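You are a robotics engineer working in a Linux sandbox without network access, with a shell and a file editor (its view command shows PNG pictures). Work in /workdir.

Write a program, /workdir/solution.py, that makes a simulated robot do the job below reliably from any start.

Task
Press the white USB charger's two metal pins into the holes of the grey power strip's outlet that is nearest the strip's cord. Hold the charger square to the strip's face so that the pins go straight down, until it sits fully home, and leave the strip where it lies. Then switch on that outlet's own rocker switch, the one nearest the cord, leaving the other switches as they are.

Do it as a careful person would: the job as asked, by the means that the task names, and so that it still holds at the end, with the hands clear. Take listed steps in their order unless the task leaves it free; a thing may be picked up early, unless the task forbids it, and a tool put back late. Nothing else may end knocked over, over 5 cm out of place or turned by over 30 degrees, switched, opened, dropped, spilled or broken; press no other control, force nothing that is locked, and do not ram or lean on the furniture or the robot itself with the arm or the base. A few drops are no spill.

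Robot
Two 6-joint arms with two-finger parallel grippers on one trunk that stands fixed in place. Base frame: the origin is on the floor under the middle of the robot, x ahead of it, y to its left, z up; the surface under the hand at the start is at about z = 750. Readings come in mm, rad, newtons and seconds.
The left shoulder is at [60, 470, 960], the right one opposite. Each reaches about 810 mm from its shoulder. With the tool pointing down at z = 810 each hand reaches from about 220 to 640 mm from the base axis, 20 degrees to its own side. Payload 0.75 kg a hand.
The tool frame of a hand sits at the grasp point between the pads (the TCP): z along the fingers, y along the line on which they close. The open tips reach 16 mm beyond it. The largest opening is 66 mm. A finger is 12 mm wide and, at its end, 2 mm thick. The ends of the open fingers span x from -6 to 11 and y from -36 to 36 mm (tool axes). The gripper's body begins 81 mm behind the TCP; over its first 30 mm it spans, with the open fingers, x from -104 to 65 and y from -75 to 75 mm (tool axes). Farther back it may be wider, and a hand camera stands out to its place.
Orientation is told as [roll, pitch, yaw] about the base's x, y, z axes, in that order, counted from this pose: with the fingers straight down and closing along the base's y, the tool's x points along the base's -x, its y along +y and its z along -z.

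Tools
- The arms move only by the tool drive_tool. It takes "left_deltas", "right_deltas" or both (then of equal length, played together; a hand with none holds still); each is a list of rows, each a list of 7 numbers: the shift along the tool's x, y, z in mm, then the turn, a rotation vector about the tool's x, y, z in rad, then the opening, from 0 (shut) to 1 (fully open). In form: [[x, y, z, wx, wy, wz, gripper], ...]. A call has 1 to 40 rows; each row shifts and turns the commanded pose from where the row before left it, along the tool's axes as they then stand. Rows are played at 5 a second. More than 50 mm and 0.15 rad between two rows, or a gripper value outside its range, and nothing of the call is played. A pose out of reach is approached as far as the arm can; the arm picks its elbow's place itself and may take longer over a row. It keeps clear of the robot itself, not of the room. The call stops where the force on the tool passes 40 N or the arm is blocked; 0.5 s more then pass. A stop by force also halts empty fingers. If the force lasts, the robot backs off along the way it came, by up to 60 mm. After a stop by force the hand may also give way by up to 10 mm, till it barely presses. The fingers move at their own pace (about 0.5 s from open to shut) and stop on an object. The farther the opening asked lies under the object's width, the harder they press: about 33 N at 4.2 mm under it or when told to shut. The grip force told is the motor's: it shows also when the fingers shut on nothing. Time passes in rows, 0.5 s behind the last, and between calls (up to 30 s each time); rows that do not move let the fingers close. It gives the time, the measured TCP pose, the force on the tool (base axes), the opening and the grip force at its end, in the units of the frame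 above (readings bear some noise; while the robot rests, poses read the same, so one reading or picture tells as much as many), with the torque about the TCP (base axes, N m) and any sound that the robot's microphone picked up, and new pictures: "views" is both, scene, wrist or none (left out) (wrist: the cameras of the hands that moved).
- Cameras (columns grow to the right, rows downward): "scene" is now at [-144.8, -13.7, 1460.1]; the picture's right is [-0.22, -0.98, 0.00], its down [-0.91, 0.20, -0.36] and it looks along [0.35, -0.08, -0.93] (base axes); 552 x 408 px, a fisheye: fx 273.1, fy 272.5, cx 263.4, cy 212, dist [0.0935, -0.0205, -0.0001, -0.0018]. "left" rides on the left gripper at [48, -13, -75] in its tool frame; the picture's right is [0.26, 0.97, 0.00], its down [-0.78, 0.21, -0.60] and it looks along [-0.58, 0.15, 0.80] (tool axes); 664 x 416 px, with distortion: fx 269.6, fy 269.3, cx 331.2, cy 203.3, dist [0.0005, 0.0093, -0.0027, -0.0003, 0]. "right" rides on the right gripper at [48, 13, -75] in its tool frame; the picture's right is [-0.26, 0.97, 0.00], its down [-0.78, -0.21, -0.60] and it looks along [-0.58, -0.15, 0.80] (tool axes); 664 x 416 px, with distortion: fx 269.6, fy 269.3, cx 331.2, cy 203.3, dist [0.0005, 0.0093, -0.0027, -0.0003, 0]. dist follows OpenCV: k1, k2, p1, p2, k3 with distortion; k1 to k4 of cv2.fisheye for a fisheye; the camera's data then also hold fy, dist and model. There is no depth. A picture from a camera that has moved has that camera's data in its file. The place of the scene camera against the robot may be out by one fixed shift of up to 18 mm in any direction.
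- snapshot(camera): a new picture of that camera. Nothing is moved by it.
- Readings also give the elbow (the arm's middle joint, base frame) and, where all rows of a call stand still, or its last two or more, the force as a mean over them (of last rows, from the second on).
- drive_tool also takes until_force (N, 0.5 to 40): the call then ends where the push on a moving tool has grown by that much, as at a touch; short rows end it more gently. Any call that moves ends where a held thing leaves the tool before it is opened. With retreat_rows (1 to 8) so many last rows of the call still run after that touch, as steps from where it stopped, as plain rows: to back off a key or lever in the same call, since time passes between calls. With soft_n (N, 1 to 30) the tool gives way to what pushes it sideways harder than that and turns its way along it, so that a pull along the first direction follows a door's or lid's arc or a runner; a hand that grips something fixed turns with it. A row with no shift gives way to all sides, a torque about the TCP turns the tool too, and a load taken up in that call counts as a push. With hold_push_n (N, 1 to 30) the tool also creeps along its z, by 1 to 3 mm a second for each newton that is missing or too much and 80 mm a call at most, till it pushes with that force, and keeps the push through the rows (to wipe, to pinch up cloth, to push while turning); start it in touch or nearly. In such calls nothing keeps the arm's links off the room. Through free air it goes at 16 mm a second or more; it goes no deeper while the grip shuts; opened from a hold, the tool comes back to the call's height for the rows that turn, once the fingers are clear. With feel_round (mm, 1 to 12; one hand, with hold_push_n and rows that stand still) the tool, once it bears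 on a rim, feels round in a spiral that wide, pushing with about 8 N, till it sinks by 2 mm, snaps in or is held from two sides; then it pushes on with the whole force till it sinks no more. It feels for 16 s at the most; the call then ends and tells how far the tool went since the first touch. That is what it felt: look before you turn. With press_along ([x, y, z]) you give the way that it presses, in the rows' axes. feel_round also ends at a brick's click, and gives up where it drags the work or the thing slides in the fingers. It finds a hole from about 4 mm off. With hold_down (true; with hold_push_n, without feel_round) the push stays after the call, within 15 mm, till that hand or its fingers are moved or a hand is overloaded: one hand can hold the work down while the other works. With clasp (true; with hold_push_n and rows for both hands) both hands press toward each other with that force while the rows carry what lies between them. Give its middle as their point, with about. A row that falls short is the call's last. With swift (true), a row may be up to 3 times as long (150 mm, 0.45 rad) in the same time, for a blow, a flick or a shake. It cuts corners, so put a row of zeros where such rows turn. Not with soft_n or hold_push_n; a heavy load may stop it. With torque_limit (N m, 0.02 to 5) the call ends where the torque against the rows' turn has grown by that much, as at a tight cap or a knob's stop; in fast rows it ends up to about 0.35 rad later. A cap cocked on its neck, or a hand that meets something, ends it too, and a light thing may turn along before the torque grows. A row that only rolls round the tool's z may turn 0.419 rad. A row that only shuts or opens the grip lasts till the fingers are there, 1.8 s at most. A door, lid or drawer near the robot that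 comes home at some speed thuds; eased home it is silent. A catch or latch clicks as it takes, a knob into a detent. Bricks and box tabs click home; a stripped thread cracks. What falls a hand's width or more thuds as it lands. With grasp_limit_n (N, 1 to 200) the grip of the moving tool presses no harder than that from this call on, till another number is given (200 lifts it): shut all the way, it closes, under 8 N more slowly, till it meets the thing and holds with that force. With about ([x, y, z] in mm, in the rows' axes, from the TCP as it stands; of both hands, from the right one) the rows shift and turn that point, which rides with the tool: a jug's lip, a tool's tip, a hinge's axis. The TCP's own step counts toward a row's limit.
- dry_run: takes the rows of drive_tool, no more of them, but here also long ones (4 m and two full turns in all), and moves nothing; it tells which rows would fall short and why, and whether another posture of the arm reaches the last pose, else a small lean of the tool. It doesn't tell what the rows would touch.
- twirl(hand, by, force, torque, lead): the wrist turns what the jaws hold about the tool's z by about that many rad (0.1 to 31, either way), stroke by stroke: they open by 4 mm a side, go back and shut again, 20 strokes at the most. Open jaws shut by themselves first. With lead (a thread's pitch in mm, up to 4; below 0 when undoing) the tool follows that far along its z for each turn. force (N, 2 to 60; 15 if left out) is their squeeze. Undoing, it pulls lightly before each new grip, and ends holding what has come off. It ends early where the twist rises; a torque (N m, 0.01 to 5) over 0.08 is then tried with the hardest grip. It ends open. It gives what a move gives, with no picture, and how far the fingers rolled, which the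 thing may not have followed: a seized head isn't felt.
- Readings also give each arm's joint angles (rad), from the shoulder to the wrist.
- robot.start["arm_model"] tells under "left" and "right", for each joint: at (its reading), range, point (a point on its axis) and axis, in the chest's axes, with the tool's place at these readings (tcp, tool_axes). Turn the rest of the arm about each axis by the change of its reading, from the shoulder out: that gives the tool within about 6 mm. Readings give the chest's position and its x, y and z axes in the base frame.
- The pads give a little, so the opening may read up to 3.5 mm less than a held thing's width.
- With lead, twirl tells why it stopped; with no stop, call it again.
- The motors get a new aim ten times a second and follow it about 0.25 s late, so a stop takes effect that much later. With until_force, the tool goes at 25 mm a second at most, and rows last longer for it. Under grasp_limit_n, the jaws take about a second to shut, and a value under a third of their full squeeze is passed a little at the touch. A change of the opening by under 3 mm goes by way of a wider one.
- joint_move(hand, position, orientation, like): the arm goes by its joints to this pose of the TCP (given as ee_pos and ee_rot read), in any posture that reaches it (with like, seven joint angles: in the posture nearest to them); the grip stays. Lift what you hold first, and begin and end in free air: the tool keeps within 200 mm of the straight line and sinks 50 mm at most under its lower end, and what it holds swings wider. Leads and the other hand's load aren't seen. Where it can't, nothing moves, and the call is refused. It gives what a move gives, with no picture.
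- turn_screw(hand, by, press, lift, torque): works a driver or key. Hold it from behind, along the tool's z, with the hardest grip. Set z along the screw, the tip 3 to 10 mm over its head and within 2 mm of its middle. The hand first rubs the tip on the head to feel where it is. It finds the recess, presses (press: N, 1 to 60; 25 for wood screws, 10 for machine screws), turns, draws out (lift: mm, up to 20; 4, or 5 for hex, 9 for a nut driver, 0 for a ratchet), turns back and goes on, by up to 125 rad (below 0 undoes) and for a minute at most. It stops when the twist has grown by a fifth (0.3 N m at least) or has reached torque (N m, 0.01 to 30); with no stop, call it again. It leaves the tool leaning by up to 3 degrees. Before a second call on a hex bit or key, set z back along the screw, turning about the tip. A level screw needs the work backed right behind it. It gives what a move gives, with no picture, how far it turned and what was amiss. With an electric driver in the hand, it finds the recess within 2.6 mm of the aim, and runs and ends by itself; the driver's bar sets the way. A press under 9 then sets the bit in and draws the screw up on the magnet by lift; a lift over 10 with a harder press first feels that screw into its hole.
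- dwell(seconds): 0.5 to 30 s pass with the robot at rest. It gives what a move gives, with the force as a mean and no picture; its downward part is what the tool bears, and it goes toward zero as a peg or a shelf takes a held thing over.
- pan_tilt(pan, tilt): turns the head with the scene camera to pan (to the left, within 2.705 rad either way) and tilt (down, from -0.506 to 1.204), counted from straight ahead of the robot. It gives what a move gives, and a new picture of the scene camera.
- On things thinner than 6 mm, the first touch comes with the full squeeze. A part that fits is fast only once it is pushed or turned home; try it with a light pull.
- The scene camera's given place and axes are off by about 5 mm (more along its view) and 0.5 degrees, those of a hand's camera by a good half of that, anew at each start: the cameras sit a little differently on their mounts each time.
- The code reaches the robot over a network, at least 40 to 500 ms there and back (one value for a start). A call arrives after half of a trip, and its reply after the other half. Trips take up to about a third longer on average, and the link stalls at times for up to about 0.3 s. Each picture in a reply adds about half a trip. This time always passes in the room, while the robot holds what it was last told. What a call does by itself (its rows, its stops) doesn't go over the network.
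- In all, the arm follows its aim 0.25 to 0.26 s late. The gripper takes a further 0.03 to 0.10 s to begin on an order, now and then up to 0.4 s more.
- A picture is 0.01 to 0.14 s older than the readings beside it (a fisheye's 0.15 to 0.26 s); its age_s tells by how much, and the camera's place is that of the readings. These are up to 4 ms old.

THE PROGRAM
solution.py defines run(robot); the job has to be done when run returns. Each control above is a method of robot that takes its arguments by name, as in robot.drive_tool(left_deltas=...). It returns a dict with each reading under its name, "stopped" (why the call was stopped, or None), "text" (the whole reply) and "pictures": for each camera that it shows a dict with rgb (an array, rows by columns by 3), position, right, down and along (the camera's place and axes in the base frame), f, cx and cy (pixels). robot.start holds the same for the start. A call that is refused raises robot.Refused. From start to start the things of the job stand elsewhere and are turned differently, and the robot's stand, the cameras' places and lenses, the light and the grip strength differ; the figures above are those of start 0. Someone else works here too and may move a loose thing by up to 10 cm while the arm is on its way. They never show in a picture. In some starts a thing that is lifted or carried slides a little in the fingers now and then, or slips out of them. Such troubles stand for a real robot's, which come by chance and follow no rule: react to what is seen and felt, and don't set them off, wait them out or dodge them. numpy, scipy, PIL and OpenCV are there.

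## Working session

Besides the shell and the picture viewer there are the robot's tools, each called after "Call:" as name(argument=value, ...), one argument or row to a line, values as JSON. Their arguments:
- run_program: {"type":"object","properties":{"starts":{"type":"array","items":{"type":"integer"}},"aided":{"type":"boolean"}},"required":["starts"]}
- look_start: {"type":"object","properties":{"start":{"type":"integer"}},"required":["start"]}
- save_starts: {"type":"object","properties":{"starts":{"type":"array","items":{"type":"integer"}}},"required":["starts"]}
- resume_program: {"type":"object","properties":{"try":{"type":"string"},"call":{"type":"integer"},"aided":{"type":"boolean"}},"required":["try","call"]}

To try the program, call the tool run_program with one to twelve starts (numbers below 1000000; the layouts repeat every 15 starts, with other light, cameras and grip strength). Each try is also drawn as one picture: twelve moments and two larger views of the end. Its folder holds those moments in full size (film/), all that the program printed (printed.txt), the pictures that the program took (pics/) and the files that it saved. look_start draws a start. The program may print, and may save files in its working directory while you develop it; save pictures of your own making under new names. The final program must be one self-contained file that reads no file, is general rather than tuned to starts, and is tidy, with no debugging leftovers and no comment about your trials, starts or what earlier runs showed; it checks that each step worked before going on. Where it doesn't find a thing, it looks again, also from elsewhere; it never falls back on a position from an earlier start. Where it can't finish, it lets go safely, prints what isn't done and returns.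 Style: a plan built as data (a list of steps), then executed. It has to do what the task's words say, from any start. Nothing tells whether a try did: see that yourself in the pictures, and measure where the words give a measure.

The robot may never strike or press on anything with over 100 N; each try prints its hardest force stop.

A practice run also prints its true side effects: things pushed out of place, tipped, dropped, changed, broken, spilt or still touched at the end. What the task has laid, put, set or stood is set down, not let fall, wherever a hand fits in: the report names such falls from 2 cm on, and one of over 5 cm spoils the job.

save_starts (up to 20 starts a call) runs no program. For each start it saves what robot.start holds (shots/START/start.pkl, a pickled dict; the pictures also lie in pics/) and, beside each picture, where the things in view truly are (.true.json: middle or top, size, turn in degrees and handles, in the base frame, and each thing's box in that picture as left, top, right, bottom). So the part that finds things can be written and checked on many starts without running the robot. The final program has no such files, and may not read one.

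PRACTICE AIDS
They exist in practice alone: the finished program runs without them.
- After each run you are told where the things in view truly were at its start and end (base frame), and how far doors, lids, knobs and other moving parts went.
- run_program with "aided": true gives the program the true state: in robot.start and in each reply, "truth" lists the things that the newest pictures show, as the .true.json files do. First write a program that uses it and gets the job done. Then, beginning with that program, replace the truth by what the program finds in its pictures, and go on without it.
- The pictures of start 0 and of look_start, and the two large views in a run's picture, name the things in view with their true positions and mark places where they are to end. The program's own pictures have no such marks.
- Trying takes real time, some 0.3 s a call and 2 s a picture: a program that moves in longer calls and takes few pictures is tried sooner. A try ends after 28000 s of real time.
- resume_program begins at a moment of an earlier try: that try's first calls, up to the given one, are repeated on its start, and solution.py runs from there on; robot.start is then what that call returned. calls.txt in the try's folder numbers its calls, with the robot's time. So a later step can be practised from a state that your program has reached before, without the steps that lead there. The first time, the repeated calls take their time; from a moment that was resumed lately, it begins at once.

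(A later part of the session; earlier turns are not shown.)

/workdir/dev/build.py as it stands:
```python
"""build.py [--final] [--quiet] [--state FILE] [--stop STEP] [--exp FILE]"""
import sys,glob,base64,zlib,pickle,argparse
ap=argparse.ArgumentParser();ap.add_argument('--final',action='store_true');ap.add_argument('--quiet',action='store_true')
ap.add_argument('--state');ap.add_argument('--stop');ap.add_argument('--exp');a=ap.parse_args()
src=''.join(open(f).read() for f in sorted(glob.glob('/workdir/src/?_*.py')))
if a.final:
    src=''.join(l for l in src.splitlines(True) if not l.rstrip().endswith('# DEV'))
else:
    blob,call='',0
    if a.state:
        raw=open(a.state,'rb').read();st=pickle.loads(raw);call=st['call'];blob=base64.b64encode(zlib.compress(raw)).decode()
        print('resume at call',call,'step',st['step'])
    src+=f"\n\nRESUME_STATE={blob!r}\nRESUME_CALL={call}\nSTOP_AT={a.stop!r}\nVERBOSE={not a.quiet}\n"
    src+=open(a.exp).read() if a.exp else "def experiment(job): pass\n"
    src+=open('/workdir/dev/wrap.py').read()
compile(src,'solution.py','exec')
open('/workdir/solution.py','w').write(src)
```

Call:
run_program(
  starts=[63,64,65,66,67,68,69,70,71,72,73,74],
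  aided=true,
)

```text
start 63: the program ran to its end; ended at 415 s after 158 calls; force stops 0; side effects: none; picture: runs/020_start63/film.png
truly, at the start (base frame, mm): USB charger middle [510.0, -94.0, 769.0], turned -143.0 degrees; power strip middle [445.0, 134.0, 766.0], turned 70.0 degrees; fifth outlet switch middle [364.0, 145.0, 784.0], turned to -11.0 degrees (shut -11.0, open 11.0); sealer outlet switch middle [405.0, 130.0, 784.0], turned to 11.0 degrees (shut -11.0, open 11.0); third outlet switch middle [445.0, 115.0, 784.0], turned to -11.0 degrees (shut -11.0, open 11.0); second outlet switch middle [486.0, 100.0, 784.0], turned to 11.0 degrees (shut -11.0, open 11.0); sticky label middle [469.0, -213.0, 752.0], turned -59.0 degrees; backing paper middle [469.0, -213.0, 750.0], turned -59.0 degrees; blue marker pen middle [597.0, -188.0, 822.0], turned -57.0 degrees; mesh pen holder middle [570.0, -216.0, 796.0], turned -86.0 degrees; blue marker cap middle [597.0, -204.0, 768.0], turned -57.0 degrees; mix label middle [585.0, 320.0, 750.0], turned -78.0 degrees; backing paper middle [585.0, 320.0, 750.0], turned -78.0 degrees; tart label middle [635.0, 335.0, 750.0], turned -98.0 degrees; backing paper middle [635.0, 335.0, 750.0], turned -98.0 degrees
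truly, at the end (base frame, mm): USB charger middle [376.0, 172.0, 797.0], turned 69.0 degrees; power strip middle [446.0, 134.0, 766.0], turned 70.0 degrees; fifth outlet switch middle [366.0, 144.0, 784.0], turned to 11.0 degrees (shut -11.0, open 11.0); pillow biscuit middle [409.0, -429.0, 755.0], turned -69.0 degrees; pillow biscuit middle [434.0, -456.0, 765.0], turned 32.0 degrees; pillow biscuit middle [440.0, -434.0, 767.0], turned 23.0 degrees; pillow biscuit middle [427.0, -435.0, 755.0], turned 16.0 degrees; pillow biscuit middle [432.0, -450.0, 755.0], turned 27.0 degrees; pillow biscuit middle [434.0, -467.0, 755.0], turned -3.0 degrees; chocolate tart middle [460.0, -482.0, 766.0], turned -33.0 degrees; chocolate tart middle [454.0, -432.0, 756.0], turned -72.0 degrees; pillow biscuit middle [449.0, -486.0, 755.0], turned -68.0 degrees; pillow biscuit middle [444.0, -506.0, 755.0], turned -102.0 degrees; pillow biscuit middle [454.0, -460.0, 755.0], turned 20.0 degrees; pillow biscuit middle [471.0, -455.0, 755.0], turned -2.0 degrees; pillow biscuit middle [484.0, -470.0, 755.0], turned -60.0 degrees
truly, parts that move: fifth outlet switch turns from -11 (shut) to 11 (open) degrees: -11 at the start, -11 to 11 on the way, 11 at the end; sealer outlet switch turns from -11 (shut) to 11 (open) degrees: 11 at the start, 11 to 11 on the way, 11 at the end; third outlet switch turns from -11 (shut) to 11 (open) degrees: -11 at the start, -11 to -11 on the way, -11 at the end; second outlet switch turns from -11 (shut) to 11 (open) degrees: 11 at the start, 11 to 11 on the way, 11 at the end; first outlet switch turns from -11 (shut) to 11 (open) degrees: 11 at the start, 11 to 11 on the way, 11 at the end; sealer arm turns from 0 (shut) to 70 (open) degrees: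 -0 at the start, -0 to -0 on the way, -0 at the end; kitchen scale tare button slides from 0 (shut) to 2 (open) mm: -0 at the start, -0 to -0 on the way, -0 at the end
calls 158 cpu 32

start 64: the program ran to its end; ended at 368 s after 165 calls; force stops 0; side effects: none; picture: runs/020_start64/film.png
truly, at the start (base frame, mm): USB charger middle [500.0, -36.0, 769.0], turned 6.0 degrees; power strip middle [428.0, 98.0, 766.0], turned 73.0 degrees; fifth outlet switch middle [347.0, 104.0, 784.0], turned to -11.0 degrees (shut -11.0, open 11.0); blue marker pen middle [497.0, -138.0, 822.0], turned -57.0 degrees; mesh pen holder middle [470.0, -166.0, 796.0], turned -86.0 degrees; sticky label middle [369.0, -163.0, 752.0], turned -59.0 degrees; backing paper middle [369.0, -163.0, 750.0], turned -59.0 degrees; sealer outlet switch middle [388.0, 91.0, 784.0], turned to 11.0 degrees (shut -11.0, open 11.0); third outlet switch middle [429.0, 79.0, 784.0], turned to -11.0 degrees (shut -11.0, open 11.0); blue marker cap middle [497.0, -154.0, 768.0], turned -57.0 degrees; pillow biscuit middle [340.0, -384.0, 767.0], turned 23.0 degrees; chocolate tart middle [354.0, -382.0, 756.0], turned -72.0 degrees; pillow biscuit middle [309.0, -379.0, 755.0], turned -69.0 degrees; pillow biscuit middle [327.0, -385.0, 755.0], turned 16.0 degrees; pillow biscuit middle [334.0, -406.0, 765.0], turned 32.0 degrees; pillow biscuit middle [332.0, -400.0, 755.0], turned 27.0 degrees
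truly, at the end (base frame, mm): USB charger middle [356.0, 132.0, 797.0], turned 73.0 degrees; power strip middle [428.0, 97.0, 766.0], turned 73.0 degrees; fifth outlet switch middle [348.0, 103.0, 784.0], turned to 11.0 degrees (shut -11.0, open 11.0); pillow biscuit middle [334.0, -406.0, 765.0], turned 32.0 degrees; chocolate tart middle [360.0, -432.0, 766.0], turned -33.0 degrees; pillow biscuit middle [340.0, -384.0, 767.0], turned 23.0 degrees; pillow biscuit middle [334.0, -417.0, 755.0], turned -3.0 degrees; pillow biscuit middle [344.0, -456.0, 755.0], turned -102.0 degrees; pillow biscuit middle [349.0, -436.0, 755.0], turned -68.0 degrees; pillow biscuit middle [332.0, -400.0, 755.0], turned 27.0 degrees; pillow biscuit middle [354.0, -410.0, 755.0], turned 20.0 degrees; pillow biscuit middle [327.0, -385.0, 755.0], turned 16.0 degrees; pillow biscuit middle [309.0, -379.0, 755.0], turned -69.0 degrees; chocolate tart middle [354.0, -382.0, 756.0], turned -72.0 degrees; pillow biscuit middle [372.0, -405.0, 755.0], turned -2.0 degrees; pillow biscuit middle [384.0, -420.0, 755.0], turned -60.0 degrees
truly, parts that move: fifth outlet switch turns from -11 (shut) to 11 (open) degrees: -11 at the start, -11 to 11 on the way, 11 at the end; sealer outlet switch turns from -11 (shut) to 11 (open) degrees: 11 at the start, 11 to 11 on the way, 11 at the end; third outlet switch turns from -11 (shut) to 11 (open) degrees: -11 at the start, -11 to -11 on the way, -11 at the end; second outlet switch turns from -11 (shut) to 11 (open) degrees: 11 at the start, 11 to 11 on the way, 11 at the end; first outlet switch turns from -11 (shut) to 11 (open) degrees: 11 at the start, 11 to 11 on the way, 11 at the end; kitchen scale tare button slides from 0 (shut) to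 2 (open) mm: -0 at the start, -0 to -0 on the way, -0 at the end; sealer arm turns from 0 (shut) to 70 (open) degrees: -0 at the start, -0 to -0 on the way, -0 at the end
calls 165 cpu 31

start 65: the program ran to its end; ended at 430 s after 165 calls; force stops 0; side effects: none; picture: runs/020_start65/film.png
truly, at the start (base frame, mm): USB charger middle [404.0, -115.0, 769.0], turned -27.0 degrees; power strip middle [440.0, 91.0, 766.0], turned 108.0 degrees; fifth outlet switch middle [370.0, 49.0, 784.0], turned to -11.0 degrees (shut -11.0, open 11.0); sealer outlet switch middle [411.0, 63.0, 784.0], turned to 11.0 degrees (shut -11.0, open 11.0); sticky label middle [469.0, -213.0, 752.0], turned -59.0 degrees; backing paper middle [469.0, -213.0, 750.0], turned -59.0 degrees; third outlet switch middle [452.0, 76.0, 784.0], turned to -11.0 degrees (shut -11.0, open 11.0); blue marker pen middle [597.0, -188.0, 822.0], turned -57.0 degrees; mesh pen holder middle [570.0, -216.0, 796.0], turned -86.0 degrees; second outlet switch middle [493.0, 90.0, 784.0], turned to 11.0 degrees (shut -11.0, open 11.0); blue marker cap middle [597.0, -204.0, 768.0], turned -57.0 degrees; first outlet switch middle [534.0, 103.0, 784.0], turned to 11.0 degrees (shut -11.0, open 11.0); pillow biscuit middle [409.0, -429.0, 755.0], turned -69.0 degrees; pillow biscuit middle [440.0, -434.0, 767.0], turned 23.0 degrees; pillow biscuit middle [427.0, -435.0, 755.0], turned 16.0 degrees; chocolate tart middle [454.0, -432.0, 756.0], turned -72.0 degrees
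truly, at the end (base frame, mm): USB charger middle [361.0, 78.0, 797.0], turned 108.0 degrees; power strip middle [440.0, 91.0, 766.0], turned 108.0 degrees; fifth outlet switch middle [370.0, 50.0, 784.0], turned to 11.0 degrees (shut -11.0, open 11.0); pillow biscuit middle [409.0, -429.0, 755.0], turned -69.0 degrees; pillow biscuit middle [440.0, -434.0, 767.0], turned 23.0 degrees; pillow biscuit middle [427.0, -435.0, 755.0], turned 16.0 degrees; pillow biscuit middle [432.0, -450.0, 755.0], turned 27.0 degrees; chocolate tart middle [460.0, -482.0, 766.0], turned -33.0 degrees; chocolate tart middle [454.0, -432.0, 756.0], turned -72.0 degrees; biscuit bag middle [507.0, -449.0, 755.0]; tongs middle [600.0, 525.0, 765.0], turned -84.0 degrees; sticky label middle [469.0, -213.0, 752.0], turned -59.0 degrees; backing paper middle [469.0, -213.0, 750.0], turned -59.0 degrees; mix label middle [585.0, 320.0, 750.0], turned -78.0 degrees; backing paper middle [585.0, 320.0, 750.0], turned -78.0 degrees; sealer arm middle [622.0, -703.0, 920.0], turned to -0.0 degrees (shut 0.0, open 70.0)
truly, parts that move: fifth outlet switch turns from -11 (shut) to 11 (open) degrees: -11 at the start, -11 to 11 on the way, 11 at the end; sealer outlet switch turns from -11 (shut) to 11 (open) degrees: 11 at the start, 11 to 11 on the way, 11 at the end; third outlet switch turns from -11 (shut) to 11 (open) degrees: -11 at the start, -11 to -11 on the way, -11 at the end; second outlet switch turns from -11 (shut) to 11 (open) degrees: 11 at the start, 11 to 11 on the way, 11 at the end; first outlet switch turns from -11 (shut) to 11 (open) degrees: 11 at the start, 11 to 11 on the way, 11 at the end; kitchen scale tare button slides from 0 (shut) to 2 (open) mm: -0 at the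 start, -0 to -0 on the way, -0 at the end; sealer arm turns from 0 (shut) to 70 (open) degrees: -0 at the start, -0 to -0 on the way, -0 at the end
calls 165 cpu 28

start 66: the program ran to its end; ended at 350 s after 144 calls; force stops 0; side effects: none; picture: runs/020_start66/film.png
truly, at the start (base frame, mm): USB charger middle [328.0, -20.0, 769.0], turned -119.0 degrees; power strip middle [352.0, 202.0, 766.0], turned 37.0 degrees; sealer outlet switch middle [316.0, 220.0, 784.0], turned to 11.0 degrees (shut -11.0, open 11.0); third outlet switch middle [342.0, 186.0, 784.0], turned to -11.0 degrees (shut -11.0, open 11.0); first outlet switch middle [393.0, 116.0, 784.0], turned to 11.0 degrees (shut -11.0, open 11.0); second outlet switch middle [367.0, 151.0, 784.0], turned to 11.0 degrees (shut -11.0, open 11.0); mix label middle [535.0, 370.0, 750.0], turned -78.0 degrees; backing paper middle [535.0, 370.0, 750.0], turned -78.0 degrees; tart label middle [585.0, 385.0, 750.0], turned -98.0 degrees; backing paper middle [585.0, 385.0, 750.0], turned -98.0 degrees; blue marker pen middle [547.0, -138.0, 822.0], turned -57.0 degrees; sticky label middle [419.0, -163.0, 752.0], turned -59.0 degrees; backing paper middle [419.0, -163.0, 750.0], turned -59.0 degrees; mesh pen holder middle [520.0, -166.0, 796.0], turned -86.0 degrees; tongs middle [550.0, 575.0, 765.0], turned -84.0 degrees; kitchen scale tare button middle [693.0, 389.0, 769.0], slid to -0.0 (shut 0.0, open 2.0)
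truly, at the end (base frame, mm): USB charger middle [315.0, 273.0, 797.0], turned 36.0 degrees; power strip middle [352.0, 202.0, 766.0], turned 37.0 degrees; fifth outlet switch middle [291.0, 255.0, 784.0], turned to 11.0 degrees (shut -11.0, open 11.0); pillow biscuit middle [384.0, -406.0, 765.0], turned 32.0 degrees; pillow biscuit middle [390.0, -384.0, 767.0], turned 23.0 degrees; chocolate tart middle [410.0, -432.0, 766.0], turned -33.0 degrees; pillow biscuit middle [384.0, -417.0, 755.0], turned -3.0 degrees; pillow biscuit middle [359.0, -379.0, 755.0], turned -69.0 degrees; pillow biscuit middle [394.0, -456.0, 755.0], turned -102.0 degrees; pillow biscuit middle [382.0, -400.0, 755.0], turned 27.0 degrees; pillow biscuit middle [399.0, -436.0, 755.0], turned -68.0 degrees; pillow biscuit middle [377.0, -385.0, 755.0], turned 16.0 degrees; pillow biscuit middle [404.0, -410.0, 755.0], turned 20.0 degrees; chocolate tart middle [404.0, -382.0, 756.0], turned -72.0 degrees; pillow biscuit middle [422.0, -405.0, 755.0], turned -2.0 degrees; pillow biscuit middle [434.0, -420.0, 755.0], turned -60.0 degrees
truly, parts that move: sealer outlet switch turns from -11 (shut) to 11 (open) degrees: 11 at the start, 11 to 11 on the way, 11 at the end; third outlet switch turns from -11 (shut) to 11 (open) degrees: -11 at the start, -11 to -11 on the way, -11 at the end; first outlet switch turns from -11 (shut) to 11 (open) degrees: 11 at the start, 11 to 11 on the way, 11 at the end; second outlet switch turns from -11 (shut) to 11 (open) degrees: 11 at the start, 11 to 11 on the way, 11 at the end; kitchen scale tare button slides from 0 (shut) to 2 (open) mm: -0 at the start, -0 to -0 on the way, -0 at the end; fifth outlet switch turns from -11 (shut) to 11 (open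) degrees: -11 at the start, -11 to 11 on the way, 11 at the end; sealer arm turns from 0 (shut) to 70 (open) degrees: -0 at the start, -0 to -0 on the way, -0 at the end
calls 144 cpu 32

start 67: the program ran to its end; ended at 295 s after 126 calls; force stops 0; side effects: none; picture: runs/020_start67/film.png
truly, at the start (base frame, mm): USB charger middle [368.0, -25.0, 769.0], turned 137.0 degrees; power strip middle [382.0, 106.0, 766.0], turned 115.0 degrees; fifth outlet switch middle [318.0, 56.0, 784.0], turned to -11.0 degrees (shut -11.0, open 11.0); third outlet switch middle [396.0, 93.0, 784.0], turned to -11.0 degrees (shut -11.0, open 11.0); second outlet switch middle [435.0, 111.0, 784.0], turned to 11.0 degrees (shut -11.0, open 11.0); sealer outlet switch middle [357.0, 74.0, 784.0], turned to 11.0 degrees (shut -11.0, open 11.0); mix label middle [485.0, 320.0, 750.0], turned -78.0 degrees; backing paper middle [485.0, 320.0, 750.0], turned -78.0 degrees; blue marker pen middle [497.0, -188.0, 822.0], turned -57.0 degrees; tart label middle [535.0, 335.0, 750.0], turned -98.0 degrees; backing paper middle [535.0, 335.0, 750.0], turned -98.0 degrees; sticky label middle [369.0, -213.0, 752.0], turned -59.0 degrees; backing paper middle [369.0, -213.0, 750.0], turned -59.0 degrees; mesh pen holder middle [470.0, -216.0, 796.0], turned -86.0 degrees; kitchen scale tare button middle [643.0, 339.0, 769.0], slid to -0.0 (shut 0.0, open 2.0); tongs middle [500.0, 525.0, 765.0], turned -84.0 degrees
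truly, at the end (base frame, mm): USB charger middle [305.0, 85.0, 797.0], turned 114.0 degrees; power strip middle [381.0, 107.0, 766.0], turned 115.0 degrees; fifth outlet switch middle [317.0, 58.0, 784.0], turned to 11.0 degrees (shut -11.0, open 11.0); pillow biscuit middle [340.0, -434.0, 767.0], turned 23.0 degrees; pillow biscuit middle [334.0, -456.0, 765.0], turned 32.0 degrees; chocolate tart middle [360.0, -482.0, 766.0], turned -33.0 degrees; pillow biscuit middle [309.0, -429.0, 755.0], turned -69.0 degrees; pillow biscuit middle [327.0, -435.0, 755.0], turned 16.0 degrees; pillow biscuit middle [332.0, -450.0, 755.0], turned 27.0 degrees; pillow biscuit middle [334.0, -467.0, 755.0], turned -3.0 degrees; chocolate tart middle [354.0, -432.0, 756.0], turned -72.0 degrees; pillow biscuit middle [354.0, -460.0, 755.0], turned 20.0 degrees; pillow biscuit middle [349.0, -486.0, 755.0], turned -68.0 degrees; pillow biscuit middle [344.0, -506.0, 755.0], turned -102.0 degrees; pillow biscuit middle [371.0, -455.0, 755.0], turned -2.0 degrees; pillow biscuit middle [384.0, -470.0, 755.0], turned -60.0 degrees
truly, parts that move: fifth outlet switch turns from -11 (shut) to 11 (open) degrees: -11 at the start, -11 to 11 on the way, 11 at the end; third outlet switch turns from -11 (shut) to 11 (open) degrees: -11 at the start, -11 to -11 on the way, -11 at the end; second outlet switch turns from -11 (shut) to 11 (open) degrees: 11 at the start, 11 to 11 on the way, 11 at the end; sealer outlet switch turns from -11 (shut) to 11 (open) degrees: 11 at the start, 11 to 11 on the way, 11 at the end; kitchen scale tare button slides from 0 (shut) to 2 (open) mm: -0 at the start, -0 to -0 on the way, -0 at the end; first outlet switch turns from -11 (shut) to 11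 (open) degrees: 11 at the start, 11 to 11 on the way, 11 at the end; sealer arm turns from 0 (shut) to 70 (open) degrees: -0 at the start, -0 to -0 on the way, -0 at the end
calls 126 cpu 16

start 68: the program ran to its end; ended at 373 s after 158 calls; force stops 0; side effects: none; picture: runs/020_start68/film.png
truly, at the start (base frame, mm): USB charger middle [346.0, -149.0, 769.0], turned -169.0 degrees; power strip middle [389.0, 135.0, 766.0], turned 119.0 degrees; fifth outlet switch middle [328.0, 81.0, 784.0], turned to -11.0 degrees (shut -11.0, open 11.0); third outlet switch middle [403.0, 122.0, 784.0], turned to -11.0 degrees (shut -11.0, open 11.0); second outlet switch middle [441.0, 143.0, 784.0], turned to 11.0 degrees (shut -11.0, open 11.0); sealer outlet switch middle [366.0, 102.0, 784.0], turned to 11.0 degrees (shut -11.0, open 11.0); first outlet switch middle [479.0, 163.0, 784.0], turned to 11.0 degrees (shut -11.0, open 11.0); blue marker pen middle [547.0, -238.0, 822.0], turned -57.0 degrees; sticky label middle [419.0, -263.0, 752.0], turned -59.0 degrees; backing paper middle [419.0, -263.0, 750.0], turned -59.0 degrees; mesh pen holder middle [520.0, -266.0, 796.0], turned -86.0 degrees; mix label middle [535.0, 270.0, 750.0], turned -78.0 degrees; backing paper middle [535.0, 270.0, 750.0], turned -78.0 degrees; blue marker cap middle [547.0, -254.0, 768.0], turned -57.0 degrees; tart label middle [585.0, 285.0, 750.0], turned -98.0 degrees; backing paper middle [585.0, 285.0, 750.0], turned -98.0 degrees
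truly, at the end (base frame, mm): USB charger middle [313.0, 109.0, 797.0], turned 118.0 degrees; power strip middle [388.0, 136.0, 766.0], turned 118.0 degrees; fifth outlet switch middle [327.0, 83.0, 784.0], turned to 11.0 degrees (shut -11.0, open 11.0); pillow biscuit middle [390.0, -484.0, 767.0], turned 23.0 degrees; pillow biscuit middle [359.0, -479.0, 755.0], turned -69.0 degrees; pillow biscuit middle [384.0, -506.0, 765.0], turned 32.0 degrees; pillow biscuit middle [377.0, -485.0, 755.0], turned 16.0 degrees; pillow biscuit middle [382.0, -500.0, 755.0], turned 27.0 degrees; pillow biscuit middle [384.0, -517.0, 755.0], turned -3.0 degrees; chocolate tart middle [403.0, -482.0, 756.0], turned -72.0 degrees; chocolate tart middle [410.0, -532.0, 766.0], turned -33.0 degrees; pillow biscuit middle [404.0, -510.0, 755.0], turned 20.0 degrees; pillow biscuit middle [399.0, -536.0, 755.0], turned -68.0 degrees; pillow biscuit middle [421.0, -505.0, 755.0], turned -2.0 degrees; pillow biscuit middle [393.0, -556.0, 755.0], turned -102.0 degrees; pillow biscuit middle [437.0, -496.0, 755.0], turned -52.0 degrees
truly, parts that move: fifth outlet switch turns from -11 (shut) to 11 (open) degrees: -11 at the start, -11 to 11 on the way, 11 at the end; third outlet switch turns from -11 (shut) to 11 (open) degrees: -11 at the start, -11 to -11 on the way, -11 at the end; second outlet switch turns from -11 (shut) to 11 (open) degrees: 11 at the start, 11 to 11 on the way, 11 at the end; sealer outlet switch turns from -11 (shut) to 11 (open) degrees: 11 at the start, 11 to 11 on the way, 11 at the end; first outlet switch turns from -11 (shut) to 11 (open) degrees: 11 at the start, 11 to 11 on the way, 11 at the end; kitchen scale tare button slides from 0 (shut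) to 2 (open) mm: -0 at the start, -0 to -0 on the way, -0 at the end
calls 158 cpu 30

start 69: the program ran to its end; ended at 519 s after 215 calls; force stops 0; side effects: none; picture: runs/020_start69/film.png
truly, at the start (base frame, mm): USB charger middle [606.0, -91.0, 769.0], turned 64.0 degrees; power strip middle [426.0, 35.0, 766.0], turned 106.0 degrees; fifth outlet switch middle [355.0, -5.0, 784.0], turned to -11.0 degrees (shut -11.0, open 11.0); sticky label middle [469.0, -263.0, 752.0], turned -59.0 degrees; backing paper middle [469.0, -263.0, 750.0], turned -59.0 degrees; blue marker pen middle [597.0, -238.0, 822.0], turned -57.0 degrees; sealer outlet switch middle [397.0, 8.0, 784.0], turned to 11.0 degrees (shut -11.0, open 11.0); mesh pen holder middle [570.0, -266.0, 796.0], turned -86.0 degrees; third outlet switch middle [438.0, 20.0, 784.0], turned to -11.0 degrees (shut -11.0, open 11.0); blue marker cap middle [597.0, -254.0, 768.0], turned -57.0 degrees; second outlet switch middle [479.0, 32.0, 784.0], turned to 11.0 degrees (shut -11.0, open 11.0); first outlet switch middle [521.0, 44.0, 784.0], turned to 11.0 degrees (shut -11.0, open 11.0); pillow biscuit middle [409.0, -479.0, 755.0], turned -69.0 degrees; pillow biscuit middle [440.0, -484.0, 767.0], turned 23.0 degrees; pillow biscuit middle [427.0, -485.0, 755.0], turned 16.0 degrees; chocolate tart middle [453.0, -482.0, 756.0], turned -72.0 degrees
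truly, at the end (base frame, mm): USB charger middle [347.0, 25.0, 797.0], turned 107.0 degrees; power strip middle [426.0, 36.0, 766.0], turned 106.0 degrees; fifth outlet switch middle [356.0, -3.0, 784.0], turned to 11.0 degrees (shut -11.0, open 11.0); chocolate tart middle [453.0, -482.0, 756.0], turned -72.0 degrees; chocolate tart middle [460.0, -532.0, 766.0], turned -33.0 degrees; biscuit bag middle [507.0, -499.0, 755.0]; sticky label middle [469.0, -263.0, 752.0], turned -59.0 degrees; backing paper middle [469.0, -263.0, 750.0], turned -59.0 degrees; tongs middle [600.0, 475.0, 765.0], turned -84.0 degrees; mesh pen holder middle [570.0, -266.0, 796.0], turned -86.0 degrees; blue marker pen middle [597.0, -238.0, 822.0], turned -57.0 degrees; mix label middle [585.0, 270.0, 750.0], turned -78.0 degrees
truly, parts that move: fifth outlet switch turns from -11 (shut) to 11 (open) degrees: -11 at the start, -11 to 11 on the way, 11 at the end; sealer outlet switch turns from -11 (shut) to 11 (open) degrees: 11 at the start, 11 to 11 on the way, 11 at the end; third outlet switch turns from -11 (shut) to 11 (open) degrees: -11 at the start, -11 to -11 on the way, -11 at the end; second outlet switch turns from -11 (shut) to 11 (open) degrees: 11 at the start, 11 to 11 on the way, 11 at the end; first outlet switch turns from -11 (shut) to 11 (open) degrees: 11 at the start, 11 to 11 on the way, 11 at the end; kitchen scale tare button slides from 0 (shut) to 2 (open) mm: -0 at the start, -0 to -0 on the way, -0 at the end
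bring it to the outlet: the charger has slid too far in the fingers
calls 215 cpu 38

start 70: the program ran to its end; ended at 408 s after 161 calls; force stops 0; side effects: none; picture: runs/020_start70/film.png
truly, at the start (base frame, mm): USB charger middle [478.0, -128.0, 769.0], turned -62.0 degrees; power strip middle [369.0, 33.0, 766.0], turned 102.0 degrees; fifth outlet switch middle [295.0, -1.0, 784.0], turned to -11.0 degrees (shut -11.0, open 11.0); sealer outlet switch middle [338.0, 8.0, 784.0], turned to 11.0 degrees (shut -11.0, open 11.0); third outlet switch middle [380.0, 17.0, 784.0], turned to -11.0 degrees (shut -11.0, open 11.0); second outlet switch middle [422.0, 26.0, 784.0], turned to 11.0 degrees (shut -11.0, open 11.0); first outlet switch middle [464.0, 35.0, 784.0], turned to 11.0 degrees (shut -11.0, open 11.0); sticky label middle [469.0, -213.0, 752.0], turned -59.0 degrees; backing paper middle [469.0, -213.0, 750.0], turned -59.0 degrees; blue marker pen middle [597.0, -188.0, 822.0], turned -57.0 degrees; mesh pen holder middle [570.0, -216.0, 796.0], turned -86.0 degrees; blue marker cap middle [597.0, -204.0, 768.0], turned -57.0 degrees; pillow biscuit middle [409.0, -429.0, 755.0], turned -69.0 degrees; pillow biscuit middle [440.0, -434.0, 767.0], turned 23.0 degrees; pillow biscuit middle [427.0, -435.0, 755.0], turned 16.0 degrees; chocolate tart middle [454.0, -432.0, 756.0], turned -72.0 degrees
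truly, at the end (base frame, mm): USB charger middle [290.0, 29.0, 797.0], turned 102.0 degrees; power strip middle [370.0, 34.0, 766.0], turned 102.0 degrees; fifth outlet switch middle [296.0, 0.0, 784.0], turned to 11.0 degrees (shut -11.0, open 11.0); pillow biscuit middle [409.0, -429.0, 755.0], turned -69.0 degrees; pillow biscuit middle [427.0, -435.0, 755.0], turned 16.0 degrees; chocolate tart middle [460.0, -482.0, 766.0], turned -33.0 degrees; chocolate tart middle [454.0, -432.0, 756.0], turned -72.0 degrees; biscuit bag middle [507.0, -449.0, 755.0]; sticky label middle [469.0, -213.0, 752.0], turned -59.0 degrees; backing paper middle [469.0, -213.0, 750.0], turned -59.0 degrees; tongs middle [600.0, 525.0, 765.0], turned -84.0 degrees; sealer arm middle [622.0, -703.0, 920.0], turned to -0.0 degrees (shut 0.0, open 70.0); mix label middle [585.0, 320.0, 750.0], turned -78.0 degrees; mesh pen holder middle [570.0, -216.0, 796.0], turned -86.0 degrees; blue marker pen middle [597.0, -188.0, 822.0], turned -57.0 degrees
truly, parts that move: fifth outlet switch turns from -11 (shut) to 11 (open) degrees: -11 at the start, -11 to 11 on the way, 11 at the end; sealer outlet switch turns from -11 (shut) to 11 (open) degrees: 11 at the start, 11 to 11 on the way, 11 at the end; third outlet switch turns from -11 (shut) to 11 (open) degrees: -11 at the start, -11 to -11 on the way, -11 at the end; second outlet switch turns from -11 (shut) to 11 (open) degrees: 11 at the start, 11 to 11 on the way, 11 at the end; first outlet switch turns from -11 (shut) to 11 (open) degrees: 11 at the start, 11 to 11 on the way, 11 at the end; sealer arm turns from 0 (shut) to 70 (open) degrees: -0 at the start, -0 to -0 on the way, -0 at the end
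calls 161 cpu 34

start 71: the program ran to its end; ended at 337 s after 139 calls; force stops 0; side effects: none; picture: runs/020_start71/film.png
truly, at the start (base frame, mm): USB charger middle [359.0, -134.0, 769.0], turned 178.0 degrees; power strip middle [522.0, -51.0, 766.0], turned 85.0 degrees; fifth outlet switch middle [441.0, -61.0, 784.0], turned to -11.0 degrees (shut -11.0, open 11.0); sealer outlet switch middle [485.0, -66.0, 784.0], turned to 11.0 degrees (shut -11.0, open 11.0); blue marker pen middle [597.0, -238.0, 822.0], turned -57.0 degrees; sticky label middle [469.0, -263.0, 752.0], turned -59.0 degrees; backing paper middle [469.0, -263.0, 750.0], turned -59.0 degrees; third outlet switch middle [527.0, -70.0, 784.0], turned to -11.0 degrees (shut -11.0, open 11.0); mesh pen holder middle [570.0, -266.0, 796.0], turned -86.0 degrees; mix label middle [585.0, 270.0, 750.0], turned -78.0 degrees; backing paper middle [585.0, 270.0, 750.0], turned -78.0 degrees; blue marker cap middle [597.0, -254.0, 768.0], turned -57.0 degrees; pillow biscuit middle [440.0, -484.0, 767.0], turned 23.0 degrees; pillow biscuit middle [409.0, -479.0, 755.0], turned -69.0 degrees; tart label middle [635.0, 285.0, 750.0], turned -98.0 degrees; backing paper middle [635.0, 285.0, 750.0], turned -98.0 degrees
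truly, at the end (base frame, mm): USB charger middle [444.0, -33.0, 797.0], turned 85.0 degrees; power strip middle [522.0, -52.0, 766.0], turned 85.0 degrees; fifth outlet switch middle [442.0, -63.0, 784.0], turned to 11.0 degrees (shut -11.0, open 11.0); pillow biscuit middle [409.0, -479.0, 755.0], turned -69.0 degrees; pillow biscuit middle [440.0, -484.0, 767.0], turned 23.0 degrees; pillow biscuit middle [434.0, -506.0, 765.0], turned 32.0 degrees; pillow biscuit middle [427.0, -485.0, 755.0], turned 16.0 degrees; pillow biscuit middle [432.0, -500.0, 755.0], turned 27.0 degrees; pillow biscuit middle [434.0, -517.0, 755.0], turned -3.0 degrees; chocolate tart middle [454.0, -482.0, 756.0], turned -72.0 degrees; chocolate tart middle [460.0, -532.0, 766.0], turned -33.0 degrees; pillow biscuit middle [454.0, -510.0, 755.0], turned 20.0 degrees; pillow biscuit middle [449.0, -536.0, 755.0], turned -68.0 degrees; pillow biscuit middle [444.0, -556.0, 755.0], turned -102.0 degrees; pillow biscuit middle [472.0, -505.0, 755.0], turned -2.0 degrees; pillow biscuit middle [487.0, -496.0, 755.0], turned -52.0 degrees
truly, parts that move: fifth outlet switch turns from -11 (shut) to 11 (open) degrees: -11 at the start, -11 to 11 on the way, 11 at the end; sealer outlet switch turns from -11 (shut) to 11 (open) degrees: 11 at the start, 11 to 11 on the way, 11 at the end; third outlet switch turns from -11 (shut) to 11 (open) degrees: -11 at the start, -11 to -11 on the way, -11 at the end; second outlet switch turns from -11 (shut) to 11 (open) degrees: 11 at the start, 11 to 11 on the way, 11 at the end; first outlet switch turns from -11 (shut) to 11 (open) degrees: 11 at the start, 11 to 11 on the way, 11 at the end
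calls 139 cpu 35

start 72: the program ran to its end; ended at 369 s after 162 calls; force stops 0; side effects: none; picture: runs/020_start72/film.png
truly, at the start (base frame, mm): USB charger middle [498.0, -59.0, 769.0], turned 9.0 degrees; power strip middle [416.0, 96.0, 766.0], turned 86.0 degrees; fifth outlet switch middle [335.0, 83.0, 784.0], turned to -11.0 degrees (shut -11.0, open 11.0); blue marker pen middle [547.0, -238.0, 822.0], turned -57.0 degrees; third outlet switch middle [421.0, 77.0, 784.0], turned to -11.0 degrees (shut -11.0, open 11.0); sealer outlet switch middle [379.0, 80.0, 784.0], turned to 11.0 degrees (shut -11.0, open 11.0); second outlet switch middle [465.0, 75.0, 784.0], turned to 11.0 degrees (shut -11.0, open 11.0); mesh pen holder middle [520.0, -266.0, 796.0], turned -86.0 degrees; sticky label middle [419.0, -263.0, 752.0], turned -59.0 degrees; backing paper middle [419.0, -263.0, 750.0], turned -59.0 degrees; first outlet switch middle [507.0, 72.0, 784.0], turned to 11.0 degrees (shut -11.0, open 11.0); blue marker cap middle [547.0, -254.0, 768.0], turned -57.0 degrees; mix label middle [535.0, 270.0, 750.0], turned -78.0 degrees; backing paper middle [535.0, 270.0, 750.0], turned -78.0 degrees; tart label middle [585.0, 285.0, 750.0], turned -98.0 degrees; backing paper middle [585.0, 285.0, 750.0], turned -98.0 degrees
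truly, at the end (base frame, mm): USB charger middle [338.0, 114.0, 797.0], turned 86.0 degrees; power strip middle [416.0, 96.0, 766.0], turned 86.0 degrees; fifth outlet switch middle [336.0, 84.0, 784.0], turned to 11.0 degrees (shut -11.0, open 11.0); pillow biscuit middle [390.0, -484.0, 767.0], turned 23.0 degrees; pillow biscuit middle [359.0, -479.0, 755.0], turned -69.0 degrees; pillow biscuit middle [384.0, -506.0, 765.0], turned 32.0 degrees; pillow biscuit middle [377.0, -485.0, 755.0], turned 16.0 degrees; pillow biscuit middle [382.0, -500.0, 755.0], turned 27.0 degrees; chocolate tart middle [404.0, -482.0, 756.0], turned -72.0 degrees; pillow biscuit middle [384.0, -517.0, 755.0], turned -3.0 degrees; chocolate tart middle [410.0, -532.0, 766.0], turned -33.0 degrees; pillow biscuit middle [404.0, -510.0, 755.0], turned 20.0 degrees; pillow biscuit middle [399.0, -536.0, 755.0], turned -68.0 degrees; pillow biscuit middle [422.0, -505.0, 755.0], turned -2.0 degrees; pillow biscuit middle [394.0, -556.0, 755.0], turned -102.0 degrees; pillow biscuit middle [437.0, -496.0, 755.0], turned -52.0 degrees
truly, parts that move: fifth outlet switch turns from -11 (shut) to 11 (open) degrees: -11 at the start, -11 to 11 on the way, 11 at the end; third outlet switch turns from -11 (shut) to 11 (open) degrees: -11 at the start, -11 to -11 on the way, -11 at the end; sealer outlet switch turns from -11 (shut) to 11 (open) degrees: 11 at the start, 11 to 11 on the way, 11 at the end; second outlet switch turns from -11 (shut) to 11 (open) degrees: 11 at the start, 11 to 11 on the way, 11 at the end; first outlet switch turns from -11 (shut) to 11 (open) degrees: 11 at the start, 11 to 11 on the way, 11 at the end; kitchen scale tare button slides from 0 (shut) to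 2 (open) mm: -0 at the start, -0 to -0 on the way, -0 at the end; sealer arm turns from 0 (shut) to 70 (open) degrees: -0 at the start, -0 to -0 on the way, -0 at the end
calls 162 cpu 29

start 73: the program ran to its end; ended at 290 s after 119 calls; force stops 0; side effects: none; picture: runs/020_start73/film.png
truly, at the start (base frame, mm): USB charger middle [345.0, 8.0, 769.0], turned 112.0 degrees; power strip middle [498.0, 135.0, 766.0], turned 62.0 degrees; fifth outlet switch middle [419.0, 156.0, 784.0], turned to -11.0 degrees (shut -11.0, open 11.0); blue marker pen middle [547.0, -188.0, 822.0], turned -57.0 degrees; sticky label middle [419.0, -213.0, 752.0], turned -59.0 degrees; backing paper middle [419.0, -213.0, 750.0], turned -59.0 degrees; mix label middle [535.0, 320.0, 750.0], turned -78.0 degrees; backing paper middle [535.0, 320.0, 750.0], turned -78.0 degrees; mesh pen holder middle [520.0, -216.0, 796.0], turned -86.0 degrees; sealer outlet switch middle [458.0, 135.0, 784.0], turned to 11.0 degrees (shut -11.0, open 11.0); third outlet switch middle [496.0, 116.0, 784.0], turned to -11.0 degrees (shut -11.0, open 11.0); tart label middle [585.0, 335.0, 750.0], turned -98.0 degrees; backing paper middle [585.0, 335.0, 750.0], turned -98.0 degrees; second outlet switch middle [534.0, 96.0, 784.0], turned to 11.0 degrees (shut -11.0, open 11.0); first outlet switch middle [572.0, 76.0, 784.0], turned to 11.0 degrees (shut -11.0, open 11.0); tongs middle [550.0, 525.0, 765.0], turned -84.0 degrees
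truly, at the end (base frame, mm): USB charger middle [433.0, 181.0, 797.0], turned 63.0 degrees; power strip middle [498.0, 134.0, 766.0], turned 63.0 degrees; fifth outlet switch middle [420.0, 155.0, 784.0], turned to 11.0 degrees (shut -11.0, open 11.0); pillow biscuit middle [384.0, -456.0, 765.0], turned 32.0 degrees; pillow biscuit middle [390.0, -434.0, 767.0], turned 23.0 degrees; pillow biscuit middle [359.0, -429.0, 755.0], turned -69.0 degrees; pillow biscuit middle [377.0, -435.0, 755.0], turned 16.0 degrees; pillow biscuit middle [382.0, -450.0, 755.0], turned 27.0 degrees; pillow biscuit middle [384.0, -467.0, 755.0], turned -3.0 degrees; chocolate tart middle [410.0, -482.0, 766.0], turned -33.0 degrees; chocolate tart middle [404.0, -432.0, 756.0], turned -72.0 degrees; pillow biscuit middle [404.0, -460.0, 755.0], turned 20.0 degrees; pillow biscuit middle [399.0, -486.0, 755.0], turned -68.0 degrees; pillow biscuit middle [394.0, -506.0, 755.0], turned -102.0 degrees; pillow biscuit middle [421.0, -455.0, 755.0], turned -2.0 degrees; pillow biscuit middle [434.0, -470.0, 755.0], turned -60.0 degrees
truly, parts that move: fifth outlet switch turns from -11 (shut) to 11 (open) degrees: -11 at the start, -11 to 11 on the way, 11 at the end; sealer outlet switch turns from -11 (shut) to 11 (open) degrees: 11 at the start, 11 to 11 on the way, 11 at the end; third outlet switch turns from -11 (shut) to 11 (open) degrees: -11 at the start, -11 to -11 on the way, -11 at the end; second outlet switch turns from -11 (shut) to 11 (open) degrees: 11 at the start, 11 to 11 on the way, 11 at the end; first outlet switch turns from -11 (shut) to 11 (open) degrees: 11 at the start, 11 to 11 on the way, 11 at the end; kitchen scale tare button slides from 0 (shut)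 to 2 (open) mm: -0 at the start, -0 to -0 on the way, -0 at the end; sealer arm turns from 0 (shut) to 70 (open) degrees: -0 at the start, -0 to -0 on the way, -0 at the end
calls 119 cpu 17

start 74: the program ran to its end; ended at 440 s after 167 calls; force stops 0; side effects: none; picture: runs/020_start74/film.png
truly, at the start (base frame, mm): USB charger middle [535.0, -41.0, 769.0], turned -38.0 degrees; power strip middle [315.0, 94.0, 766.0], turned 142.0 degrees; fifth outlet switch middle [281.0, 20.0, 784.0], turned to -11.0 degrees (shut -11.0, open 11.0); second outlet switch middle [360.0, 123.0, 784.0], turned to 11.0 degrees (shut -11.0, open 11.0); third outlet switch middle [333.0, 88.0, 784.0], turned to -11.0 degrees (shut -11.0, open 11.0); first outlet switch middle [386.0, 156.0, 784.0], turned to 11.0 degrees (shut -11.0, open 11.0); sealer outlet switch middle [307.0, 55.0, 784.0], turned to 11.0 degrees (shut -11.0, open 11.0); sticky label middle [419.0, -213.0, 752.0], turned -59.0 degrees; backing paper middle [419.0, -213.0, 750.0], turned -59.0 degrees; blue marker pen middle [547.0, -188.0, 822.0], turned -57.0 degrees; mix label middle [535.0, 320.0, 750.0], turned -78.0 degrees; backing paper middle [535.0, 320.0, 750.0], turned -78.0 degrees; mesh pen holder middle [520.0, -216.0, 796.0], turned -86.0 degrees; tart label middle [585.0, 335.0, 750.0], turned -98.0 degrees; backing paper middle [585.0, 335.0, 750.0], turned -98.0 degrees; blue marker cap middle [547.0, -204.0, 768.0], turned -57.0 degrees
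truly, at the end (base frame, mm): USB charger middle [246.0, 48.0, 796.0], turned -37.0 degrees; power strip middle [315.0, 94.0, 766.0], turned 142.0 degrees; fifth outlet switch middle [281.0, 20.0, 784.0], turned to 11.0 degrees (shut -11.0, open 11.0); pillow biscuit middle [384.0, -456.0, 765.0], turned 32.0 degrees; pillow biscuit middle [390.0, -434.0, 767.0], turned 23.0 degrees; pillow biscuit middle [359.0, -429.0, 755.0], turned -69.0 degrees; pillow biscuit middle [377.0, -435.0, 755.0], turned 16.0 degrees; pillow biscuit middle [382.0, -450.0, 755.0], turned 27.0 degrees; chocolate tart middle [410.0, -482.0, 766.0], turned -33.0 degrees; pillow biscuit middle [384.0, -467.0, 755.0], turned -3.0 degrees; chocolate tart middle [404.0, -432.0, 756.0], turned -72.0 degrees; pillow biscuit middle [404.0, -460.0, 755.0], turned 20.0 degrees; pillow biscuit middle [399.0, -486.0, 755.0], turned -68.0 degrees; pillow biscuit middle [394.0, -506.0, 755.0], turned -102.0 degrees; pillow biscuit middle [421.0, -455.0, 755.0], turned -2.0 degrees; pillow biscuit middle [434.0, -470.0, 755.0], turned -60.0 degrees
truly, parts that move: fifth outlet switch turns from -11 (shut) to 11 (open) degrees: -11 at the start, -11 to 11 on the way, 11 at the end; second outlet switch turns from -11 (shut) to 11 (open) degrees: 11 at the start, 11 to 11 on the way, 11 at the end; third outlet switch turns from -11 (shut) to 11 (open) degrees: -11 at the start, -11 to -11 on the way, -11 at the end; first outlet switch turns from -11 (shut) to 11 (open) degrees: 11 at the start, 11 to 11 on the way, 11 at the end; sealer outlet switch turns from -11 (shut) to 11 (open) degrees: 11 at the start, 11 to 11 on the way, 11 at the end; sealer arm turns from 0 (shut) to 70 (open) degrees: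 -0 at the start, -0 to -0 on the way, -0 at the end
calls 167 cpu 41
```

```bash
cd /workdir; python3 dev/build.py --final; python3 -m py_compile solution.py && echo compiled; wc -l solution.py; grep -n -i -E "dbg|DEV|start [0-9]|open\(|pickle|imwrite|truth|trial|layout" solution.py | head -20; awk 'length>100' solution.py | wc -l
```

```text
compiled
1697 solution.py
0
```

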